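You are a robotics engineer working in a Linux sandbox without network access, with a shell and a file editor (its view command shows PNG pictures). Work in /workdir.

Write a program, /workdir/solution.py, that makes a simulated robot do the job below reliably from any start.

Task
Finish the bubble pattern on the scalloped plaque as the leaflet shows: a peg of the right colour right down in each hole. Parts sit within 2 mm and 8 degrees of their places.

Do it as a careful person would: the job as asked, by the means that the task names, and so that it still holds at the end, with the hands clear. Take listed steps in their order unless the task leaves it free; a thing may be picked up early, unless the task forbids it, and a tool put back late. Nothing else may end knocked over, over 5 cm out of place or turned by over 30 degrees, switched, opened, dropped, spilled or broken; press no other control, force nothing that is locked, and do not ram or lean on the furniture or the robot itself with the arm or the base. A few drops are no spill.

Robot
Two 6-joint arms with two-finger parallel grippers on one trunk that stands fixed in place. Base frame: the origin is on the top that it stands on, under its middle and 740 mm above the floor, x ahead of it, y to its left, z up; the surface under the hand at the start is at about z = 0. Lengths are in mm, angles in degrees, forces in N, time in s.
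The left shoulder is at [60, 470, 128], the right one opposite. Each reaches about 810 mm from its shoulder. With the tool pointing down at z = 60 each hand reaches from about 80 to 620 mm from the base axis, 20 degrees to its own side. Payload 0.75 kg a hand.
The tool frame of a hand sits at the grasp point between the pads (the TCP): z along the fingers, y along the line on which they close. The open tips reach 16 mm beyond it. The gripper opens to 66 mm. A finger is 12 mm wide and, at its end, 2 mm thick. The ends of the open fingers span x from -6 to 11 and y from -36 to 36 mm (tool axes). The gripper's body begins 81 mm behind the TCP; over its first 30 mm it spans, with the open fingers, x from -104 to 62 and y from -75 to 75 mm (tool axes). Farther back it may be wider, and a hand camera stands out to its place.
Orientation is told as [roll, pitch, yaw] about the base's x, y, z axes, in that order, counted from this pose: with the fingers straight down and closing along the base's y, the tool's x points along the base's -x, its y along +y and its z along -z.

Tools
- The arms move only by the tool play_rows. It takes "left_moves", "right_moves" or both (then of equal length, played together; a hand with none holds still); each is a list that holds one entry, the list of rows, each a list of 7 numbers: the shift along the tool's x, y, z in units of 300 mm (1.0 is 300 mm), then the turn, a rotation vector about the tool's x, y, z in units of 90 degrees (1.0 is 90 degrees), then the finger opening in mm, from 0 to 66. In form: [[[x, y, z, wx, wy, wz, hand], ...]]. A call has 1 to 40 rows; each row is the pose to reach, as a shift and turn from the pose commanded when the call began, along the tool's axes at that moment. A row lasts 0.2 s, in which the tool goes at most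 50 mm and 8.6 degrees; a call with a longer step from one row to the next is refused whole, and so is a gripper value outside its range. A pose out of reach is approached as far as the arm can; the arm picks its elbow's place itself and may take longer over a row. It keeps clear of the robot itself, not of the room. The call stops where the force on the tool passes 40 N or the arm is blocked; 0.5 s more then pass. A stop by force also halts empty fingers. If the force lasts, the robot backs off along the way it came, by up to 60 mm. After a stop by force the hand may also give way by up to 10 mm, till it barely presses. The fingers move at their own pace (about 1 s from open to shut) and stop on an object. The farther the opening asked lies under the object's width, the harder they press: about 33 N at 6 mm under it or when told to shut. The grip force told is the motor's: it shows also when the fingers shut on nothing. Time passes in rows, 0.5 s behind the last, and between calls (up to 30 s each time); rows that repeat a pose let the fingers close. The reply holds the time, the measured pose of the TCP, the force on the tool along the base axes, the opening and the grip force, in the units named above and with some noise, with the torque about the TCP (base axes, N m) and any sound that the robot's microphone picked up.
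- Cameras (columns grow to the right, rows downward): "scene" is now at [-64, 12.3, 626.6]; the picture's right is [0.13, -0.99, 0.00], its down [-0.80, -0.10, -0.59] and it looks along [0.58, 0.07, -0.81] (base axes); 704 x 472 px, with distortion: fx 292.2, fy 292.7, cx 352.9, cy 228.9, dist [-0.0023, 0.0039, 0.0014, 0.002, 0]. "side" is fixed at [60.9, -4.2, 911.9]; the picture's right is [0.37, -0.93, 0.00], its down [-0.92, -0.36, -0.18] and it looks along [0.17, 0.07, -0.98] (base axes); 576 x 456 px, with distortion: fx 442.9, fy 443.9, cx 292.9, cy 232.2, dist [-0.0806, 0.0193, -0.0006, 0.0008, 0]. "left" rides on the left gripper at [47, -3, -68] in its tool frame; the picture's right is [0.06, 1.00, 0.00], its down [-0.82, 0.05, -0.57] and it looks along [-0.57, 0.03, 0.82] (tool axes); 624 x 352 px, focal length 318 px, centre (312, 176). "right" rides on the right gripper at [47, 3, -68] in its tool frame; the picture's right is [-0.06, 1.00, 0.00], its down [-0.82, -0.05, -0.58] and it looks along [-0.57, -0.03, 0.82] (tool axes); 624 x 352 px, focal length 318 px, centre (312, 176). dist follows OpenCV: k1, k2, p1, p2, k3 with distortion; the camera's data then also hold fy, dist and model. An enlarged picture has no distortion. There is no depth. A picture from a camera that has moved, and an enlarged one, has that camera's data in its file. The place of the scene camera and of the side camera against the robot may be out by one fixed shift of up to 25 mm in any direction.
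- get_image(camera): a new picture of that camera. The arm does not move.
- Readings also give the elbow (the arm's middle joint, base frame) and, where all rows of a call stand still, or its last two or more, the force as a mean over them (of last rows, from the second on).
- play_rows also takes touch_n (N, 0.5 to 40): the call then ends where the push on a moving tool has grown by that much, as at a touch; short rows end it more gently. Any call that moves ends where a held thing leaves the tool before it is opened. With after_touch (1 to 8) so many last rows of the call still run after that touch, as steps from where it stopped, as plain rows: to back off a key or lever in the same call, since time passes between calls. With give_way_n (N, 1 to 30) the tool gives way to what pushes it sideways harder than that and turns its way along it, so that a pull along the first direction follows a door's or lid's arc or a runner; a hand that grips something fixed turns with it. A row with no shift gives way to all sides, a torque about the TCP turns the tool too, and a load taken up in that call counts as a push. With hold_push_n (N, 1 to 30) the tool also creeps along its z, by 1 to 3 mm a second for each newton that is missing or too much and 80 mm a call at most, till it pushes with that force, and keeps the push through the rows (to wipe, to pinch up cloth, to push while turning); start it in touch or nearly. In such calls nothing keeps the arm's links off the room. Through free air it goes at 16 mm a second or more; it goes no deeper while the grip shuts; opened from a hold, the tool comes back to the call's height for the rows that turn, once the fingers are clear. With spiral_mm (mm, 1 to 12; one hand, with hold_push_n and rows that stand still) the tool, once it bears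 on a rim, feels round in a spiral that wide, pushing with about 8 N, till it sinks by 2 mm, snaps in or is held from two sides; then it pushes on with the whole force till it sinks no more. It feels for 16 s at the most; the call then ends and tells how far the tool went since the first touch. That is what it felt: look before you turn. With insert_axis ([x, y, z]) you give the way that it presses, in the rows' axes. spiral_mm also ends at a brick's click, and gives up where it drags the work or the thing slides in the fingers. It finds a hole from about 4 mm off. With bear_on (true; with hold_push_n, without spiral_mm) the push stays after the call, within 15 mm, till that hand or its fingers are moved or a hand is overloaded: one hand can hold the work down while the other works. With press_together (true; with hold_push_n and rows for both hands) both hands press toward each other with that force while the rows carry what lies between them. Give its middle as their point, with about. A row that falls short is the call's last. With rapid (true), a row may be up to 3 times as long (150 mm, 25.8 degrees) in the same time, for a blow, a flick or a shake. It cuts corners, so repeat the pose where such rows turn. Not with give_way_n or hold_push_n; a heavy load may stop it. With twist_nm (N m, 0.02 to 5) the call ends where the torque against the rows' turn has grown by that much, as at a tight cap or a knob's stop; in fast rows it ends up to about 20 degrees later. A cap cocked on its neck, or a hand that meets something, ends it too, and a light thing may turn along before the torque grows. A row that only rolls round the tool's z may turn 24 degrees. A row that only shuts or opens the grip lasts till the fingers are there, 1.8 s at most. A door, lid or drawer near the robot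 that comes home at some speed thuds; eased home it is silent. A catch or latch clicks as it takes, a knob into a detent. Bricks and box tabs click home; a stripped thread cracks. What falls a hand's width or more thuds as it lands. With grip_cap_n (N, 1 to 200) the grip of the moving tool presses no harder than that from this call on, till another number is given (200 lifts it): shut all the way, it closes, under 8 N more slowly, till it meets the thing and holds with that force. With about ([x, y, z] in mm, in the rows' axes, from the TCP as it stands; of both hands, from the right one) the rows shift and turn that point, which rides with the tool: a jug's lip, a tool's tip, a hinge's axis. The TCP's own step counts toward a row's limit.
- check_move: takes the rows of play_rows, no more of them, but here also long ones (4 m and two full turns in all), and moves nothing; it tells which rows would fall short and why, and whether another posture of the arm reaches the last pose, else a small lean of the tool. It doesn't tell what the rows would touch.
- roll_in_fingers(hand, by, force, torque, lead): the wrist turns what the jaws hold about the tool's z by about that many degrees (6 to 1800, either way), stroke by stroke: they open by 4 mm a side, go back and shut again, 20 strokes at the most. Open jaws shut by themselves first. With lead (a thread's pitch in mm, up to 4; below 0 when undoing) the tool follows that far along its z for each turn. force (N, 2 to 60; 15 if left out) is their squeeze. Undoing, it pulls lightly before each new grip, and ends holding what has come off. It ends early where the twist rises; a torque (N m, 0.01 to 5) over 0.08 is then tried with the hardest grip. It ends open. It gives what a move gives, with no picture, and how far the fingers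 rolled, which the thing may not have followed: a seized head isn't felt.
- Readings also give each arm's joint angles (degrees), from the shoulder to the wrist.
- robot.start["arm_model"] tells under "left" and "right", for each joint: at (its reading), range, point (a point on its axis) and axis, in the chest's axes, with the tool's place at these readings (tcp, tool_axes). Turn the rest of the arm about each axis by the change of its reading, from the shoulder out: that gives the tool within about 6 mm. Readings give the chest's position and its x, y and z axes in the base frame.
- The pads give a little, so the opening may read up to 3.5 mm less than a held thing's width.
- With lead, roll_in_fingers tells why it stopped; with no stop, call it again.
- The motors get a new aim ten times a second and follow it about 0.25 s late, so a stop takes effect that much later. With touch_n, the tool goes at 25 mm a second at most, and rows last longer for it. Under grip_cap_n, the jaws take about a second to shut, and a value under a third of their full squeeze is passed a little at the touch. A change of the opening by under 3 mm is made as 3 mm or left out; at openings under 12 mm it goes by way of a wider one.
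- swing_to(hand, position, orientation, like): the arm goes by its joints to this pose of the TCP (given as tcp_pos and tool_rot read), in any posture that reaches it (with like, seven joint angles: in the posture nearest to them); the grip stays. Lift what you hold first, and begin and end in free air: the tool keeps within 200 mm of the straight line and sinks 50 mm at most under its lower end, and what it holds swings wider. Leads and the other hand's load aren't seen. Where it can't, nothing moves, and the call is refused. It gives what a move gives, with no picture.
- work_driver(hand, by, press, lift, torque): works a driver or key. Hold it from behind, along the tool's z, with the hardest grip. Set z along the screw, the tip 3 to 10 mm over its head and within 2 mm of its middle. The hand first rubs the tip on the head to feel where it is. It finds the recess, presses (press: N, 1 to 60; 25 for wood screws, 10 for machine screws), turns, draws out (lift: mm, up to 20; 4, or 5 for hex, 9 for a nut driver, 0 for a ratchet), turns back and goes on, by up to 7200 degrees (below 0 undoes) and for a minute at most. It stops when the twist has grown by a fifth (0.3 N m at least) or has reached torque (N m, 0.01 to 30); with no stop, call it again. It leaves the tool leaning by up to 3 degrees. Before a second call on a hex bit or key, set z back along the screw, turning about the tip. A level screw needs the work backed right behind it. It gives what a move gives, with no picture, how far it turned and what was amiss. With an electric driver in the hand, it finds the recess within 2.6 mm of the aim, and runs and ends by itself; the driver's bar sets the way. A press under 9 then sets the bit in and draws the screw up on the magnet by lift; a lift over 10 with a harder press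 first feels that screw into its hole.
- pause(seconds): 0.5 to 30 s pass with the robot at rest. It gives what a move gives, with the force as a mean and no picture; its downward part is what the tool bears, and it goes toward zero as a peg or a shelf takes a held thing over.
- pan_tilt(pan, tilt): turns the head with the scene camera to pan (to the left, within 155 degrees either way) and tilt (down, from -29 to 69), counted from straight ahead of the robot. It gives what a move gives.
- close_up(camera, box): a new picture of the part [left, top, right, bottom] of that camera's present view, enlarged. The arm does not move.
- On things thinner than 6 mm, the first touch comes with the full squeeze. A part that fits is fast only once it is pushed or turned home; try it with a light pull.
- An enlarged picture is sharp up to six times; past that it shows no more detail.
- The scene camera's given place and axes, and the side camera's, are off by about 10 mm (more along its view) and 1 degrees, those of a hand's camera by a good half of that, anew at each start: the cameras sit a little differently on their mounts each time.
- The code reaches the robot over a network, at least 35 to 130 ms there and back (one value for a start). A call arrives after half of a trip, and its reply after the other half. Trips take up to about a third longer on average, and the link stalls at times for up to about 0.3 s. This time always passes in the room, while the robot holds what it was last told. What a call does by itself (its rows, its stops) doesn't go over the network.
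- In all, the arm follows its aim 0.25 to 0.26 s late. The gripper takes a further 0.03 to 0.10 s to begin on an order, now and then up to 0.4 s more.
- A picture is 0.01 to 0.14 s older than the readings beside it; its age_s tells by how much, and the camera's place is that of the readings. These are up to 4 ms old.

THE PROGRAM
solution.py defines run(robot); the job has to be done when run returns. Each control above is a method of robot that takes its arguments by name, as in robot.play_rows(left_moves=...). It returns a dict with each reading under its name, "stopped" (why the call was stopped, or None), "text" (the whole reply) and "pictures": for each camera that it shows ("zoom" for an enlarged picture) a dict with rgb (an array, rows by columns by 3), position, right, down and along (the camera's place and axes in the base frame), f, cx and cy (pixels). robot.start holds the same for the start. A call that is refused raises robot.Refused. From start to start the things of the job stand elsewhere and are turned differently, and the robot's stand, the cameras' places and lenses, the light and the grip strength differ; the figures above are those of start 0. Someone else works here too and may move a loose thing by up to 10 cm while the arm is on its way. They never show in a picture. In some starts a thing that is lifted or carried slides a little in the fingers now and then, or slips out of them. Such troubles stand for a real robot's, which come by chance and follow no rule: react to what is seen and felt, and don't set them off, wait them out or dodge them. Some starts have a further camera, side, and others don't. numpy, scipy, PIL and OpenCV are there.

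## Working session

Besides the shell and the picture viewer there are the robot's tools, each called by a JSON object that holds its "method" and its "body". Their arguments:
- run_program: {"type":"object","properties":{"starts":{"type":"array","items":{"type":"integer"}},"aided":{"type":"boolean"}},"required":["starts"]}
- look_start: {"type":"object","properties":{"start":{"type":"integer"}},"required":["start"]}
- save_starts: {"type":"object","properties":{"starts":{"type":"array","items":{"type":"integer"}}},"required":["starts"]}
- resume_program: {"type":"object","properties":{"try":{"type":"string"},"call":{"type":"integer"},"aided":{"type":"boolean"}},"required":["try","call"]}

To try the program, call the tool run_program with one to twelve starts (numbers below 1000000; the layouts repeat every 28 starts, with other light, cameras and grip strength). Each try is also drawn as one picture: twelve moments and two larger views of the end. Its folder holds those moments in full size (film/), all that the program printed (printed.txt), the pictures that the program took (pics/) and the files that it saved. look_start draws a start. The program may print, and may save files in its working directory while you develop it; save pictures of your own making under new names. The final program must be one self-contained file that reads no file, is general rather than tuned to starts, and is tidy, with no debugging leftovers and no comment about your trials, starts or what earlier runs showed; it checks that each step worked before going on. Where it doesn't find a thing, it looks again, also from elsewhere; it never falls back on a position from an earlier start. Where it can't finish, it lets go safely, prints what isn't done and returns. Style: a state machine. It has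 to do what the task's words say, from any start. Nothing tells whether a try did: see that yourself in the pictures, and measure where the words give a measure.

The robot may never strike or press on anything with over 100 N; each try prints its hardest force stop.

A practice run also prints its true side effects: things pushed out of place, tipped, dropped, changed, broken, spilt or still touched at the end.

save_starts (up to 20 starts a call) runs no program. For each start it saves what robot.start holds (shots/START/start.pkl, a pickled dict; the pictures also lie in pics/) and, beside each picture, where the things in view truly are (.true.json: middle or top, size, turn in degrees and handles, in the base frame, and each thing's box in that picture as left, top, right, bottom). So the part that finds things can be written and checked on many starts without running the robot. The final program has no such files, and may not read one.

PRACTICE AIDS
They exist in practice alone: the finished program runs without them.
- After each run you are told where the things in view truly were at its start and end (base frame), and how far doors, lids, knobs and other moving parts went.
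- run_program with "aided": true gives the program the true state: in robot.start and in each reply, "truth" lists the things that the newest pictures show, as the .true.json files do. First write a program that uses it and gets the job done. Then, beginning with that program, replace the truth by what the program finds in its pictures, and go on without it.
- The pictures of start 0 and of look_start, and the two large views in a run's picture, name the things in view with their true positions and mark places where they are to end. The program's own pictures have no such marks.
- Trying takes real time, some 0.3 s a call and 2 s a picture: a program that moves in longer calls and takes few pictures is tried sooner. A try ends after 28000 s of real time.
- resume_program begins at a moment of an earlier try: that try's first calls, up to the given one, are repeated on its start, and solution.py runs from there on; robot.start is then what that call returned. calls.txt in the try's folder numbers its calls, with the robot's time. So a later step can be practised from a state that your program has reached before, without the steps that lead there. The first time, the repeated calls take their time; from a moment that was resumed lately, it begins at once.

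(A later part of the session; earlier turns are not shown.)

```bash
cd /workdir && wc -l src/*.py && cat src/a_geom.py src/b_arm.py
```

```text
  182 src/a_geom.py
  182 src/b_arm.py
  158 src/c_plaque.py
  291 src/d_pegs.py
  176 src/e_room.py
  135 src/f_plan.py
  440 src/g_job.py
 1564 total
import copy
import enum
import functools
import itertools

import cv2
import numpy as np
from scipy import ndimage
from scipy.optimize import least_squares
from scipy.spatial.distance import cdist
from scipy.spatial.transform import Rotation

# ---------------------------------------------------------------- geometry

UP = np.array([0.0, 0.0, 1.0])
TOOL_DOWN = np.diag([-1.0, 1.0, -1.0])
TIPS = np.array([0.0, 0.0, 16.0])


def unit(v):
    return np.asarray(v, float) / max(np.linalg.norm(v), 1e-9)


def rot_y(deg):
    c, s = np.cos(np.radians(deg)), np.sin(np.radians(deg))
    return np.array([[c, 0, s], [0, 1, 0], [-s, 0, c]])


def rot_z(deg):
    c, s = np.cos(np.radians(deg)), np.sin(np.radians(deg))
    return np.array([[c, -s, 0], [s, c, 0], [0, 0, 1]])


def rot_vec(deg):
    """Rotation matrix of a rotation vector given in degrees."""
    return cv2.Rodrigues(np.radians(np.asarray(deg, float)))[0]


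def vec_of(rot):
    """Rotation vector, in degrees, of a rotation matrix."""
    return Rotation.from_matrix(rot).as_rotvec(degrees=True)


def wrap(deg):
    return (deg + 180.0) % 360.0 - 180.0


def bearing(v):
    return float(np.degrees(np.arctan2(v[1], v[0])))


def angle_between(a, b):
    return float(np.degrees(np.arccos(np.clip(unit(a) @ unit(b), -1, 1))))


def tool_axes(heading, lean=0.0):
    """Tool pointing down with its camera looking along `heading`; `lean` swings the tips that way."""
    return rot_z(heading) @ rot_y(-lean) @ TOOL_DOWN


class Pose:
    """A rigid frame: `rot` holds its axes as columns and `pos` is its origin."""

    def __init__(self, rot, pos):
        self.rot, self.pos = np.asarray(rot, float), np.asarray(pos, float)

    def __matmul__(self, other):
        if isinstance(other, Pose):
            return Pose(self.rot @ other.rot, self.rot @ other.pos + self.pos)
        return np.asarray(other, float) @ self.rot.T + self.pos

    def inverse(self):
        return Pose(self.rot.T, -self.rot.T @ self.pos)

    def shifted(self, by):
        return Pose(self.rot, self.pos + by)

    def nudged(self, step):
        """The frame turned by step[:3] (degrees) and shifted by step[3:], both in its own axes."""
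        return self @ Pose(rot_vec(step[:3]), step[3:])

    def towards(self, other, part):
        turn = vec_of(self.rot.T @ other.rot)
        return Pose(self.rot @ rot_vec(turn * part), self.pos + (other.pos - self.pos) * part)


class View:
    """A picture with its pinhole camera."""

    def __init__(self, picture):
        self.rgb = picture["rgb"]
        self.focal = np.array([picture["f"], picture.get("fy", picture["f"])], float)
        self.centre = np.array([picture["cx"], picture["cy"]], float) - 0.5
        axes = np.array([picture["right"], picture["down"], picture["along"]], float).T
        self.told = Pose(Rotation.from_matrix(axes).as_matrix(), picture["position"])
        self.pose = self.told

    def project(self, points, pose=None):
        pose = pose or self.pose
        local = (np.asarray(points, float) - pose.pos) @ pose.rot
        return local[..., :2] / np.maximum(local[..., 2:], 1.0) * self.focal + self.centre

    def depth(self, points, pose=None):
        pose = pose or self.pose
        return (np.asarray(points, float) - pose.pos) @ pose.rot[:, 2]

    def rays(self, pixels, pose=None):
        flat = (np.asarray(pixels, float) - self.centre) / self.focal
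        return np.concatenate([flat, np.ones_like(flat[..., :1])], -1) @ (pose or self.pose).rot.T

    def on_level(self, pixels, z, pose=None):
        pose = pose or self.pose
        rays = self.rays(pixels, pose)
        return pose.pos + rays * ((z - pose.pos[2]) / np.minimum(rays[..., 2:], -1e-3))

    def shows(self, pixels, margin=0):
        height, width = self.rgb.shape[:2]
        u, v = pixels[..., 0], pixels[..., 1]
        return (u >= margin) & (u <= width - 1 - margin) & (v >= margin) & (v <= height - 1 - margin)


def box_round(middle, half, size):
    """A box with the picture's proportions that holds the given half sizes and lies within the picture."""
    size = np.array(size, float)
    half = size * np.clip(np.max(half / size), 1 / 12, 1 / 2)
    middle = np.clip(middle, half, size - half)
    return np.r_[middle - half, middle + half].clip(0, np.tile(size, 2)).tolist()


class Kinematics:
    """Closed-form model of one arm, sized from the robot's own description of it."""

    def __init__(self, start, side):
        model = start["arm_model"][side]
        used = [0, 1, 3, 4, 5, 6]
        points, at = np.array(model["point"])[used], np.array(model["at"])[used]
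        mirror = float(np.sign(model["axis"][0][2]))
        self.signs = np.array([mirror, 1, 1, mirror, 1, mirror])
        self.limits = np.array(model["range"], float)[used]
        self.shoulder = points[1] + UP * start["chest position"][2]
        upper = rot_z(-mirror * at[0]) @ (points[2] - points[1])
        self.upper = np.linalg.norm(upper)
        self.crank = np.degrees(np.arctan2(upper[0], upper[2])) - at[1]
        self.fore = np.linalg.norm(points[4] - points[2])
        self.hand = np.linalg.norm(np.array(model["tcp"]) - points[4])

    def links(self, q):
        """Elbow, wrist and tool pose at the joint angles q."""
        a = q * self.signs
        waist = rot_z(a[0])
        elbow = self.shoulder + waist @ rot_y(a[1] + self.crank)[:, 2] * self.upper
        fore = waist @ rot_y(a[1] + a[2])
        wrist = elbow + fore[:, 2] * self.fore
        tool = fore @ rot_z(a[3]) @ rot_y(a[4]) @ rot_z(a[5])
        return elbow, wrist, Pose(tool, wrist + tool[:, 2] * self.hand)

    def forward(self, q):
        return self.links(q)[2]

    def inverse(self, pose, flipped=False):
        """Elbow-up joint angles for a tool pose, or None where the wrist is out of reach."""
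        reach = pose.pos - pose.rot[:, 2] * self.hand - self.shoulder
        span = np.linalg.norm(reach)
        bend = (span ** 2 - self.upper ** 2 - self.fore ** 2) / (2 * self.upper * self.fore)
        if abs(bend) > 1:
            return None
        bend = np.arccos(bend)
        rise = np.arctan2(np.hypot(*reach[:2]), reach[2])
        rise -= np.arctan2(self.fore * np.sin(bend), self.upper + self.fore * np.cos(bend))
        waist, rise, bend = bearing(reach), np.degrees(rise), np.degrees(bend)
        rest = (rot_z(waist) @ rot_y(rise + bend)).T @ pose.rot
        way = -1.0 if flipped else 1.0
        pitch = way * np.degrees(np.arccos(np.clip(rest[2, 2], -1, 1)))
        roll = bearing(way * rest[:2, 2])
        spin = bearing((-way * rest[2, 0], way * rest[2, 1]))
        return np.array([waist, rise - self.crank, bend + self.crank, roll, pitch, spin]) * self.signs

    def jacobian(self, q):
        """Shift (mm) and turn (degrees) of the tool for one degree at each joint."""
        here = self.forward(q)
        moved = [self.forward(q + step * 0.01) for step in np.eye(6)]
        return np.array([np.r_[m.pos - here.pos, vec_of(m.rot @ here.rot.T)] for m in moved]).T / 0.01


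# ---------------------------------------------------------------- arms

class Trouble(Exception):
    """A step did not go as planned."""


class Arm:
    """One arm, steered in true poses: it allows for its joints' zero errors, sag and friction."""

    STILL = np.array([0.03, 0.03, 0.04, 0.10, 0.10, 0.30])
    LOW = np.array([-175.0, -60.0, 18.0, -150.0, 14.0, -172.0])
    HIGH = np.array([175.0, 95.0, 155.0, 150.0, 123.0, 172.0])
    ELBOW_ROOM = {"left": 200.0, "right": 45.0}

    def __init__(self, robot, side):
        self.robot, self.side = robot, side
        self.kin = Kinematics(robot.start, side)
        self.outward = float(np.sign(self.kin.shoulder[1]))
        self.low = np.maximum(self.LOW, self.kin.limits[:, 0] + 3)
        self.high = np.minimum(self.HIGH, self.kin.limits[:, 1] - 3)
        self.zero_error, self.mount_error = np.zeros(6), np.zeros(6)
        self.bias, self.drag, self.heading = np.zeros(6), np.zeros(6), np.zeros(6)
        self.opening, self.partner = 66.0, None
        self.read(robot.start)
        self.lens = View(robot.start["pictures"][side])
        self.mount = self.kin.forward(self.joints).inverse() @ self.lens.told
        self.aim, self.aim_known = self.kin.forward(self.joints), False

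    def read(self, reply):
        """Takes the joint angles from a reply, sharpened by its finer reading of the tool."""
        q = np.delete(np.array(reply[self.side + "_joint angles"], float), 2)
        rot = Rotation.from_euler("xyz", reply[self.side + "_tool_rot"], degrees=True).as_matrix() @ TOOL_DOWN
        model = self.kin.forward(q)
        gap = np.r_[reply[self.side + "_tcp_pos"] - model.pos, vec_of(rot @ model.rot.T)]
        weight = np.repeat([10.0, 16.0], 3)
        system = np.vstack([self.kin.jacobian(q) * weight[:, None], np.eye(6) * 25.0])
        self.joints = q + np.linalg.lstsq(system, np.r_[gap * weight, np.zeros(6)], rcond=None)[0]
        self.width = reply[self.side + "_gripper_width"]

    def pose_at(self, q):
        return self.kin.forward(q + self.zero_error)

    @property
    def tool(self):
        return self.pose_at(self.joints)

    def radial(self, point):
        """The bearing of a point from this arm's shoulder."""
        return bearing(point - self.kin.shoulder)

    def solve(self, pose):
        """Joint readings at which the tool truly has this pose and the elbow is clear of the wall, or None."""
        q = self.kin.inverse(pose)
        if q is None:
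            return None
        q = q - self.zero_error
        behind = self.kin.upper * np.sin(np.radians(-q[1])) * np.sin(np.radians(q[0]))
        return q if (q > self.low).all() and (q < self.high).all() and behind < self.ELBOW_ROOM[self.side] else None

    def joints_for(self, pose):
        q = self.solve(pose)
        if q is None:
            raise Trouble(f"the {self.side} arm cannot reach {pose.pos.round()}")
        return q

    def lag(self, q, heading):
        """How far past their command the joints come to rest at q when they arrive going the given ways."""
        elbow, wrist, tool = self.kin.links(q)
        middles = np.array([self.kin.shoulder + elbow, elbow + wrist, wrist + tool.pos]) / 2
        load = np.linalg.norm((middles - self.kin.shoulder)[:, :2], axis=1).sum() / 400 - 2
        sag = np.array([0, 1.1 + 0.545 * load, 0.5, 0, 0, 0]) + self.bias
        friction = np.array([0.23, 0.7 + 0.245 * load, 0.45, 0.05, 0.1, 0.2]) + self.drag
        return sag - friction * heading

    def lead(self, q, heading):
        return self.kin.forward(q - self.lag(q, heading))

    def learn(self, heading, moved):
        """Refines sag and friction from where the joints that moved have come to rest."""
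        commanded = self.kin.inverse(self.aim)
        if commanded is not None and self.aim_known:
            miss = 0.22 * np.clip(self.joints - commanded - self.lag(self.joints, heading), -1, 1) * moved
            self.bias, self.drag = np.clip(self.bias + miss, -3, 3), np.clip(self.drag - miss * heading, -0.6, 1)

    def play(self, commands, **options):
        """Sends commanded poses as rows; tells whether all of them were carried out."""
        for first in range(0, len(commands), 40):
            part = commands[first:first + 40]
            steps = [self.aim.inverse() @ pose for pose in part]
            rows = [[*(step.pos / 300), *(vec_of(step.rot) / 90), self.opening] for step in steps]
            reply = self.robot.play_rows(**{self.side + "_moves": [np.array(rows, float).tolist()]}, **options)
            self.read(reply)
            self.aim = part[-1]
            if reply["stopped"] or "out of reach" in reply["text"]:
                self.aim, self.aim_known = self.kin.forward(self.joints), False
                return False
        return True

    def stride(self, start, end):
        """Length of a move between two postures, roughly in mm."""
        a, b = self.pose_at(start), self.pose_at(end)
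        return max(np.linalg.norm(b @ TIPS - a @ TIPS), 3 * np.abs(end - start).max())

    def waypoints(self, corners, pace):
        """Postures between the corners, at most `pace` apart and ever closer toward the end."""
        lengths = [self.stride(a, b) for a, b in zip(corners, corners[1:])]
        for index, (start, end, length) in enumerate(zip(corners, corners[1:], lengths)):
            done, beyond = 0.0, sum(lengths[index + 1:])
            while (done := done + min(pace, 0.45 * (length - done + beyond) + 0.8)) < length:
                yield start + (end - start) * done / length
            yield end

    def follow(self, postures, pace=25.0, free=True):
        """Moves evenly through the postures, `pace` mm to a row; `free` says that nothing will be touched."""
        commands, heading, last, before = [self.aim], self.heading.copy(), self.joints, self.joints
        for q in self.waypoints([self.joints, *postures], pace):
            going = np.abs(q - last) > self.STILL
            heading, last = np.where(going, np.sign(q - last), heading), np.where(going, q, last)
            commands += in_rows(commands[-1], self.lead(last, heading))
        if not self.play(commands[1:]):
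            raise Trouble(f"the {self.side} arm was stopped on its way")
        if free:
            self.learn(heading, np.abs(self.joints - before) > 2 * self.STILL)
        self.heading = heading

    def move(self, *poses, **options):
        self.follow([self.joints_for(pose) for pose in poses], **options)

    def swing(self, q):
        """Goes to a posture in free air by the joints, which also makes the commanded pose known."""
        self.heading = np.sign(q - self.joints)
        aim = self.lead(q, self.heading)
        angles = Rotation.from_matrix(aim.rot @ TOOL_DOWN).as_euler("xyz", degrees=True)
        reply = self.robot.swing_to(hand=self.side, position=aim.pos.tolist(), orientation=angles.tolist(),
                                    like=np.insert(q, 2, 0.0).tolist())
        self.read(reply)
        self.aim, self.aim_known = aim, not reply["stopped"]
        if reply["stopped"]:
            self.aim = self.kin.forward(self.joints)
            raise Trouble(f"the {self.side} arm was stopped on its way")

    def grip(self, opening, rows=2):
        self.opening = float(opening)
        self.play([self.aim] * rows)

    def funnel(self, goal, point, distance, back=UP):
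        """The goal drawn back along `back`, on a slant along which no joint stands still or reverses."""
        across = rot_z(self.radial(point))[:, 1]
        turn = rot_vec(-0.25 * distance * across)
        return Pose(turn @ goal.rot, point + turn @ (goal.pos - point) + distance * (back + 0.2 * self.outward * across))

    def camera_pose(self, view, zero_error, mount_error):
        slip = self.kin.forward(view.joints + zero_error) @ self.kin.forward(view.joints).inverse()
        return (slip @ view.told).nudged(mount_error)

    def look(self, box=None):
        if box is None:
            view = View(self.robot.get_image(camera=self.side)["pictures"][self.side])
        else:
            view = View(self.robot.close_up(camera=self.side, box=box)["pictures"]["zoom"])
        view.joints = self.joints
        view.pose = self.camera_pose(view, self.zero_error, self.mount_error)
        return view

    def look_at(self, point, radius=30.0):
        """An enlarged picture of what lies within `radius` of a point."""
        camera = self.tool @ self.mount.nudged(self.mount_error)
        half = radius * self.lens.focal / max(self.lens.depth(point, camera), 40.0)
        return self.look(box_round(self.lens.project(point, camera), half, self.lens.rgb.shape[1::-1]))

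    def facing(self, point, rot, distance):
        """The tool pose with these axes in which the camera looks straight at a point."""
        return Pose(rot, point - rot @ (self.mount.nudged(self.mount_error) @ (UP * distance)))


def in_rows(start, end):
    """Poses from start to end in steps that one row may take."""
    turn = np.linalg.norm(vec_of(start.rot.T @ end.rot))
    count = int(max(np.linalg.norm(end.pos - start.pos) / 48.0, turn / 8.4)) + 1
    return [start.towards(end, index / count) for index in range(1, count + 1)]
```

```bash
cd /workdir && cat src/g_job.py
```

```text
# ---------------------------------------------------------------- the job

State = enum.Enum("State", "START FIND_PLAQUE CALIBRATE SURVEY SEARCH CHOOSE MEASURE PICK HAND_OVER INSPECT "
                           "AIM INSERT RELEASE SET_DOWN RECOVER FINISH")
HEAD_TURNS = [(0, 62), (25, 55), (-25, 55), (0, 42)]
TABLE_TILES = [((x - 145, y - 145), (x + 145, y + 145)) for x in (75, 365) for y in (-290, 0, 290)]
CALIBRATION_VIEWS = [(0, 0, 230), (-55, 0, 200), (-45, -18, 190), (0, -22, 190), (0, 18, 220), (50, 12, 200), (55, -10, 180), (0, 0, 160)]
PECKS = [(0, 0), (0, 0), (1.9, 0), (-1.9, 0), (0.9, 1.7), (-0.9, -1.7), (-0.9, 1.7), (0.9, -1.7), (3.6, 0), (-3.6, 0)]
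MOST_SETBACKS = 24


class Job:
    """The state machine: each state is the method of that name, and returns the next state."""

    def __init__(self, robot):
        self.robot = robot
        self.arms = [Arm(robot, side) for side in ("left", "right")]
        self.arms[0].partner, self.arms[1].partner = self.arms[::-1]
        self.head, self.room = Head(robot), Room()
        self.plan = Planner(self.room)
        self.peg = self.grasp = self.held = self.hole = self.entry = self.mouth = None
        self.calibrated = self.up_to_date = self.by_stem = False
        self.inspections = self.searches = self.setbacks = self.surveys = 0
        self.misses, self.given_up = [], set()

    def run(self):
        state = State.START
        while state is not None:
            try:
                state = getattr(self, state.name.lower())()
            except (Trouble, self.robot.Refused) as trouble:
                print(f"{state.name}: {trouble}")
                self.setbacks += 1
                state = State.RECOVER if self.setbacks < MOST_SETBACKS else State.FINISH

    # ---- getting ready

    def start(self):
        for arm in self.arms:
            arm.swing(arm.joints_for(parked(arm)))
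            if arm.width < 60:
                arm.grip(66)
        return State.FIND_PLAQUE

    def find_plaque(self):
        self.room.plaque = self.sight_plaque()[0]
        self.note_furniture()
        return State.CALIBRATE

    def sight_plaque(self):
        """Looks for the plaque with the head: its frame, and the sighting with the camera's pose in that frame."""
        for turn in HEAD_TURNS:
            self.head.turn(*turn)
            guesses = [] if self.room.plaque is None else [(self.room.plaque.pos[:2], 150)]
            for middle, half in guesses + [((265, 0), 215), ((265, 190), 190), ((265, -190), 190)]:
                seen = Sighting(self.head.look_over(np.subtract(middle, half), np.add(middle, half)), 35)
                camera = seen.search(self.room.plaque)
                if camera is not None:
                    return flat_fit(MARKS[seen.marks], seen.points[seen.spots]), seen, camera
        raise Trouble("the plaque is nowhere to be seen")

    def note_furniture(self):
        self.room.holders = find_holders(self.head.whole, self.room.plaque)
        self.room.leaflet = find_leaflet(self.head.whole, self.room.plaque) or self.room.leaflet

    def calibrate(self):
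        """Each hand views the plaque from several sides, which ties both arms and all cameras to one frame."""
        before, shots = self.room.plaque, []
        for arm in self.arms:
            for spin, lean, distance in CALIBRATION_VIEWS:
                pose = self.plan.viewpoint(arm, before.pos, spin, distance, lean)
                if pose is not None:
                    self.plan.travel(arm, pose)
                    seen = Sighting(arm.look())
                    if seen.search() is not None:
                        shots.append((arm, seen))
            self.plan.park(arm)
        self.room.plaque, seen, camera = self.sight_plaque()
        if np.linalg.norm(self.room.plaque @ MARKS - before @ MARKS, axis=1).max() > 2.5:
            raise Trouble("the plaque was moved")
        if any(sum(arm is viewer for viewer, _ in shots) < 4 for arm in self.arms):
            raise Trouble("too few views show the plaque")
        plaque, miss = fit_arms(shots, before)
        if miss > 1.0:
            raise Trouble("the views of the plaque disagree")
        self.room.plaque, self.calibrated = plaque, True
        self.head.error = seen.view.told.inverse() @ plaque @ camera
        return State.SURVEY

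    # ---- finding pegs

    def survey(self):
        """Looks over the whole table with the head: the plaque, what is in its holes, and every loose peg."""
        room = self.room
        for arm in self.arms:
            self.plan.park(arm, low=arm is self.arm and self.held is not None)
        room.plaque, seen, _ = self.sight_plaque()
        room.filled = {hole for hole in range(len(HOLES)) if is_there(room.seated(hole), seen.view)}
        self.head.survey()
        self.note_furniture()
        room.loose = []
        for low, high in TABLE_TILES:
            self.note_heads(self.head.look_over(np.subtract(low, 14), np.add(high, 14)), low, high, 0.6)
        self.up_to_date = True
        return State.CHOOSE if self.held is None else State.AIM

    def note_heads(self, view, low, high, least):
        """Adds the pegs that a view shows in a rectangle of the table to the loose ones."""
        room, places = self.room, level_grid(low, high, 20.0)
        for _, colour, place in find_heads(view, HEADS, places[~room.behind_leaflet(places)], least):
            level = HOLDER_TOP + 7 if room.on_holder(place) else BOARD + 7 if room.on_plaque(place) else 15.0
            place = view.on_level(view.project(place), level) - 2 * UP
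            known = [peg.middle for peg in room.loose] + [room.seated(hole).middle for hole in room.filled]
            if all(np.linalg.norm((place - other)[:2]) > 12 for other in known):
                room.loose.append(Peg.at(colour, place))

    def search(self):
        """Looks for a missing peg from elsewhere: with the head turned, and then with the hands."""
        self.searches += 1
        if self.searches == 1:
            for turn, side in ((HEAD_TURNS[1], 1), (HEAD_TURNS[2], -1)):
                self.head.turn(*turn)
                for x, y in itertools.product((0, 280, 560), (130 * side, 410 * side)):
                    low, high = (x - 140, y - 140), (x + 140, y + 140)
                    self.note_heads(self.head.look_over(np.subtract(low, 14), np.add(high, 14)), low, high, 0.52)
            return State.CHOOSE
        for arm in self.arms:
            arm.grip(66)
            for x, y in ((110, 260), (110, 70), (290, 70), (290, 260), (450, 300)):
                point = np.array([x, y * arm.outward, 15.0])
                pose = self.plan.viewpoint(arm, point, 0, 290, -15)
                if pose is not None:
                    self.plan.travel(arm, pose)
                    self.note_heads(arm.look(), point[:2] - 125, point[:2] + 125, 0.5)
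            self.plan.park(arm)
        return State.CHOOSE

    def missed(self, peg):
        """How often a peg at this place could not be taken."""
        return sum(np.linalg.norm((peg.middle - place)[:2]) < 9 for place in self.misses)

    def choose(self):
        """Takes the colours in the leaflet's order, and picks a peg and the hand for it."""
        colour = next((colour for colour in PATTERN if self.room.empty(colour) and colour not in self.given_up), None)
        pegs = [peg for peg in self.room.loose if peg.colour == colour and self.missed(peg) < 4]
        if not pegs and not self.up_to_date:
            return State.SURVEY
        if colour is None:
            return State.FINISH
        if self.searches < 2 and all(self.missed(peg) > 1 for peg in pegs):
            return State.SEARCH
        if not pegs:
            self.given_up.add(colour)
            return State.CHOOSE
        self.peg = min(pegs, key=lambda peg: (self.missed(peg), not self.room.on_plaque(peg.middle), peg.middle[1] * self.arm.outward < 0))
        near, far = sorted(self.arms, key=lambda arm: np.linalg.norm(self.peg.middle - arm.kin.shoulder))
        self.arm = far if self.missed(self.peg) % 2 and np.linalg.norm(self.peg.middle - far.kin.shoulder) < 600 else near
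        self.plan.park(self.arm.partner)
        return State.MEASURE

    def measure(self):
        """Views the chosen peg from two sides, or three if it does not stand upright, and plans the grasp."""
        arm, room, guess = self.arm, self.room, self.peg
        self.misses.append(guess.middle)
        self.up_to_date, arm.opening = False, 66.0
        patches, peg = [], None
        for spin, lean in ((-55, 0), (55, 0), (0, 18), (140, -10), (-140, -10)):
            pose = self.plan.viewpoint(arm, guess.middle, spin, 160, lean)
            if pose is None:
                continue
            self.plan.travel(arm, pose)
            patches += self.spot(guess, arm.look_at(guess.middle, 42))
            if not patches and spin > 0:
                break
            if len(patches) >= 2:
                peg, sure = room.identify(guess.colour, patches)
                if sure or len(patches) == 4:
                    break
        if peg is None:
            raise Trouble(f"no {guess.colour} peg is at {guess.middle[:2].round()}")
        room.loose.remove(guess)
        for hole in room.empty(peg.colour):
            if peg.axis[2] > 0.99 and np.linalg.norm(peg.middle - room.seated(hole).middle) < 2.2:
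                room.filled.add(hole)
                return State.CHOOSE
        room.loose.append(peg)
        cost, pose = self.plan.head_grasp(arm, peg)
        self.by_stem = cost > 5 and peg.axis[2] < 0.35
        if self.by_stem:
            cost, pose = self.plan.stem_grasp(arm, peg)
        if not np.isfinite(cost):
            raise Trouble(f"the {arm.side} hand cannot take the {peg.colour} peg at {peg.middle[:2].round()}")
        self.peg, self.grasp = peg, pose
        return State.PICK

    def spot(self, guess, view):
        """A list with the patch of the view round the peg that is near the guess, or an empty one."""
        places = level_grid(guess.middle[:2] - 27, guess.middle[:2] + 27, guess.middle[2] + 2, 1.0)
        heads = [(score - np.linalg.norm(place - guess.middle) / 80, place)
                 for score, colour, place in find_heads(view, HEADS, places, 0.36) if colour == guess.colour]
        return [Patch(view, max(heads, key=lambda head: head[0])[1])] if heads else []

    # ---- taking pegs

    def in_hand(self):
        return Peg(self.peg.colour, self.arm.tool @ self.held)

    def holding(self, arm):
        """Whether the fingers stand as they do on the part of the peg that they are meant to hold."""
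        width = 2 * (STEM_RADIUS if self.by_stem else self.peg.radius)
        return width - 4.0 < arm.width < width + 2.0 and arm.opening < width

    def close_on(self, arm, peg, pose, back):
        """Takes a last look at a peg from just before the grasp, closes on it, and returns its pose in the hand."""
        width = 2 * (STEM_RADIUS if self.by_stem else peg.radius)
        arm.opening = width + GRIP_ROOM
        if back is UP:
            self.plan.travel(arm, arm.funnel(pose, peg.middle, 26, back))
        else:
            self.plan.travel(arm, arm.funnel(pose, peg.middle, 26, back).shifted(40 * back))
            arm.move(arm.funnel(pose, peg.middle, 26, back))
        seen, clear = locate(peg, arm.look_at(peg.middle), back)
        if clear < 0.3:
            raise Trouble(f"the {peg.colour} peg is no longer there")
        pose = pose.shifted(seen.middle - peg.middle)
        arm.move(arm.funnel(pose, seen.middle, 12, back))
        for _ in range(3):
            arm.move(pose, pace=8)
            miss = np.abs(pose.inverse() @ arm.tool.pos)
            if (miss < (2.0, 1.0, 1.6)).all():
                break
        if miss.max() > 2.5:
            raise Trouble(f"the {arm.side} hand does not get down round the {peg.colour} peg")
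        held = arm.tool.inverse() @ seen.pose
        arm.grip(max(width - 8, 0), rows=5)
        if not self.holding(arm):
            raise Trouble(f"the {arm.side} hand has not got hold of the {peg.colour} peg")
        return held.shifted([0, -held.pos[1], 0])

    def pick(self):
        arm = self.arm
        self.held, self.inspections = self.close_on(arm, self.peg, self.grasp, UP), 0
        self.room.loose.remove(self.peg)
        self.misses.pop()
        arm.move(arm.tool.shifted(13 * UP), pace=6, free=False)
        return State.HAND_OVER if self.by_stem else State.AIM

    def hand_over(self):
        """One hand offers the peg by its stem, and the other takes it by the head."""
        giver, taker, colour = self.arm, self.arm.partner, self.peg.colour
        cost, offer = self.plan.meeting(giver, colour, self.held.inverse())
        if not np.isfinite(cost):
            return State.SET_DOWN
        self.plan.park(taker)
        self.plan.travel(giver, offer)
        peg, taker.opening = self.in_hand(), 66.0
        cost, pose = self.plan.head_grasp(taker, peg, in_air=True)
        if not np.isfinite(cost):
            return State.SET_DOWN
        views = [self.plan.free(taker, [taker.facing(peg.middle, pose.rot @ rot_z(spin), 170)]) for spin in (-50, 50, 0, -90, 90)]
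        patches = []
        for view in [view for view in views if view is not None][:2]:
            self.plan.travel(taker, view)
            patches += self.spot(peg, taker.look_at(peg.middle, 42))
        if len(patches) < 2 or not self.holding(giver):
            raise Trouble(f"the {taker.side} hand does not see the peg that is offered")
        middle = triangulate(patches, [patch.centre for patch in patches])
        seen = match(Peg.at(colour, middle, peg.axis), patches, 4.0)[1]
        self.by_stem = False
        try:
            held = self.close_on(taker, seen, pose.shifted(seen.middle - peg.middle), -pose.rot[:, 2])
        except Trouble:
            self.by_stem = True
            raise
        giver.grip(24, rows=4)
        giver.move(giver.tool.shifted(-40 * giver.tool.rot[:, 2]), pace=10, free=False)
        self.arm, self.held = taker, held
        return State.INSPECT

    def inspect(self):
        """The free hand looks at the held peg from two sides, since the holding hand cannot see the stem."""
        arm, helper = self.arm, self.arm.partner
        self.inspections += 1
        self.plan.park(helper)
        shown = Peg.at(self.peg.colour, np.array([245.0, 80.0 * arm.outward, 95.0]))
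        pose = self.plan.round_peg(arm, shown, self.held.inverse(), arm.width)[1]
        if pose is None:
            return State.SET_DOWN
        self.plan.travel(arm, pose)
        peg, helper.opening, patches = self.in_hand(), 66.0, []
        for turn in (-35, 35):
            heading = helper.radial(peg.middle) + turn
            view = self.plan.free(helper, (helper.facing(peg.middle, tool_axes(heading, lean), distance)
                                           for distance in (200, 230, 260, 290) for lean in (42, 32)))
            if view is not None:
                self.plan.travel(helper, view)
                patches.append(Patch(helper.look_at(peg.middle), peg.middle))
        self.plan.park(helper)
        if len(patches) == 2:
            score, seen = max(orientations(peg, patches, 50.0), key=lambda found: found[0])
            if score > 0:
                self.held = arm.tool.inverse() @ seen.pose
        return State.AIM

    # ---- setting pegs

    def aim(self):
        """Hovers over the hole and measures, in the hand's own pictures, where the hole and the peg are."""
        arm, room = self.arm, self.room
        cost, placing = self.plan.placing(arm, self.peg.colour, self.held.inverse())
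        if not np.isfinite(cost):
            return State.SET_DOWN
        self.hole, self.entry = placing
        expected = room.plaque @ HOLES[self.hole][1]
        self.up_to_date = False
        self.plan.travel(arm, arm.funnel(self.entry, expected, 22))
        if not self.holding(arm):
            raise Trouble(f"the {self.peg.colour} peg has slipped")
        seen = Sighting(arm.look())
        camera = seen.search(room.plaque)
        if camera is None:
            raise Trouble("the plaque is not where it was")
        plaque = seen.view.pose @ camera.inverse()
        self.mouth = plaque @ HOLES[self.hole][1]
        if np.linalg.norm(self.mouth - expected) > 6:
            room.plaque = flat_fit(MARKS, plaque @ MARKS * [1, 1, 0] + BOARD * UP)
            raise Trouble("the plaque was moved")
        if not self.check_held() and self.inspections == 0:
            return State.INSPECT
        return State.INSERT

    def check_held(self, peg=None):
        """Corrects the peg's place in the hand by a picture; tells whether it sat about as expected."""
        peg = peg or self.in_hand()
        seen, clear = locate(peg, self.arm.look_at(peg.middle, 22), UP)
        if clear > 0.25:
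            self.held = self.arm.tool.inverse() @ seen.pose
        return clear > 0.25 and np.linalg.norm(seen.middle - peg.middle) < 2.5

    def over_hole(self, offset, height):
        """The tool pose that has the end of the stem this far beside and above the mouth of the hole."""
        foot = self.held @ (-UP * (MIDDLE + STEM_LENGTH))
        return Pose(self.entry.rot, self.mouth + offset + UP * height - self.entry.rot @ foot)

    def stem_height(self):
        return (self.in_hand().point(-STEM_LENGTH) - self.mouth)[2]

    def insert(self):
        """Lowers the stem into the hole; where it lands on the rim, lifts it and tries beside that spot."""
        arm = self.arm
        for index, peck in enumerate(PECKS if self.inspections else PECKS[:4]):
            offset = -self.entry.rot[:, :2] @ peck * [1, 1, 0]
            for height in (9.0, 2.5):
                arm.move(arm.funnel(self.over_hole(offset, 0), self.mouth, height))
            arm.move(self.over_hole(offset, 0), self.over_hole(offset, -3.5), free=False)
            for reached, depth in ((-1.6, -7.0), (-4.8, -STEM_LENGTH - 0.3)):
                if self.stem_height() < reached:
                    arm.move(self.over_hole(offset, depth), free=False)
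            height = self.stem_height()
            if not self.holding(arm):
                raise Trouble(f"the {self.peg.colour} peg has slipped")
            if height < -7.0:
                return State.RELEASE
            if index == 0 and height > -3.0:
                peg = self.in_hand()
                self.check_held(Peg(peg.colour, peg.pose.shifted(-height * UP)))
            arm.move(arm.tool.shifted(UP * (5 - min(height, 0))), pace=6, free=False)
        return State.INSPECT if self.inspections < 2 else State.SET_DOWN

    def release(self):
        """Lets go, draws back, and checks that the peg is right down in its hole."""
        arm, peg = self.arm, Peg.at(self.peg.colour, self.mouth + MIDDLE * UP)
        self.let_go()
        arm.move(arm.tool.shifted(12 * UP), arm.funnel(self.entry, self.mouth, 22), pace=10, free=False)
        if not is_there(peg, arm.look_at(peg.middle)):
            raise Trouble(f"the {peg.colour} peg is not right down in its hole")
        self.room.filled.add(self.hole)
        self.searches = 0
        return State.CHOOSE

    def let_go(self):
        self.held = None
        self.arm.grip(self.arm.width + RELEASE_ROOM + 1.5, rows=4)

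    def set_down(self):
        """Lays the held peg on a free part of the table, to be taken afresh."""
        arm = self.arm
        spots = [arm.kin.shoulder * [1, 1, 0] + rot_z(-arm.outward * angle)[:, 0] * reach
                 for angle in range(20, 100, 8) for reach in (300, 345, 390)]
        poses = []
        for spot in spots:
            rot = tool_axes(arm.radial(spot))
            peg = Peg(self.peg.colour, Pose(rot, spot) @ self.held)
            poses.append(Pose(rot, spot + UP * max(1.0 - peg.lowest, TIPS[2] + 3)))
        poses = [pose for pose in poses if arm.solve(pose) is not None]
        pose = max(poses, key=lambda pose: np.minimum(self.room.gaps(arm, pose, 40), 45).sum())
        self.plan.travel(arm, pose.shifted(12 * UP))
        arm.move(pose, free=False)
        self.let_go()
        raise Trouble(f"the {self.peg.colour} peg was put down")

    # ---- setbacks and the end

    def recover(self):
        """Opens the hands that hold nothing, draws them back, and starts again from a fresh look at the table."""
        if not self.calibrated:
            return State.START
        if self.held is not None and not self.holding(self.arm):
            self.held = None
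        for arm in (self.arm.partner, self.arm):
            if (self.held is None or arm is not self.arm) and arm.opening < arm.width + 3:
                arm.grip(min(arm.width + GRIP_ROOM, 66), rows=4)
        if self.held is not None and self.by_stem:
            taker = self.arm.partner
            if np.linalg.norm(taker.tool.pos - self.arm.tool.pos) < 80:
                taker.move(taker.tool.shifted(-45 * taker.tool.rot[:, 2]), pace=10, free=False)
            self.plan.park(taker)
            return State.SET_DOWN
        return State.SURVEY

    def finish(self):
        """Leaves both hands empty and clear of the table, and tells what is not done."""
        steps = [self.set_down] if self.held is not None else []
        for step in steps + [functools.partial(self.plan.park, arm) for arm in self.arms if self.room.plaque is not None]:
            try:
                step()
            except (Trouble, self.robot.Refused) as trouble:
                print(f"FINISH: {trouble}")
        for colour in PATTERN:
            if self.room.empty(colour):
                print(f"Not done: {len(self.room.empty(colour))} {colour} hole(s) without a peg.")
        if len(self.room.filled) == len(HOLES):
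            print("Done: every hole has its peg.")


def run(robot):
    Job(robot).run()
```

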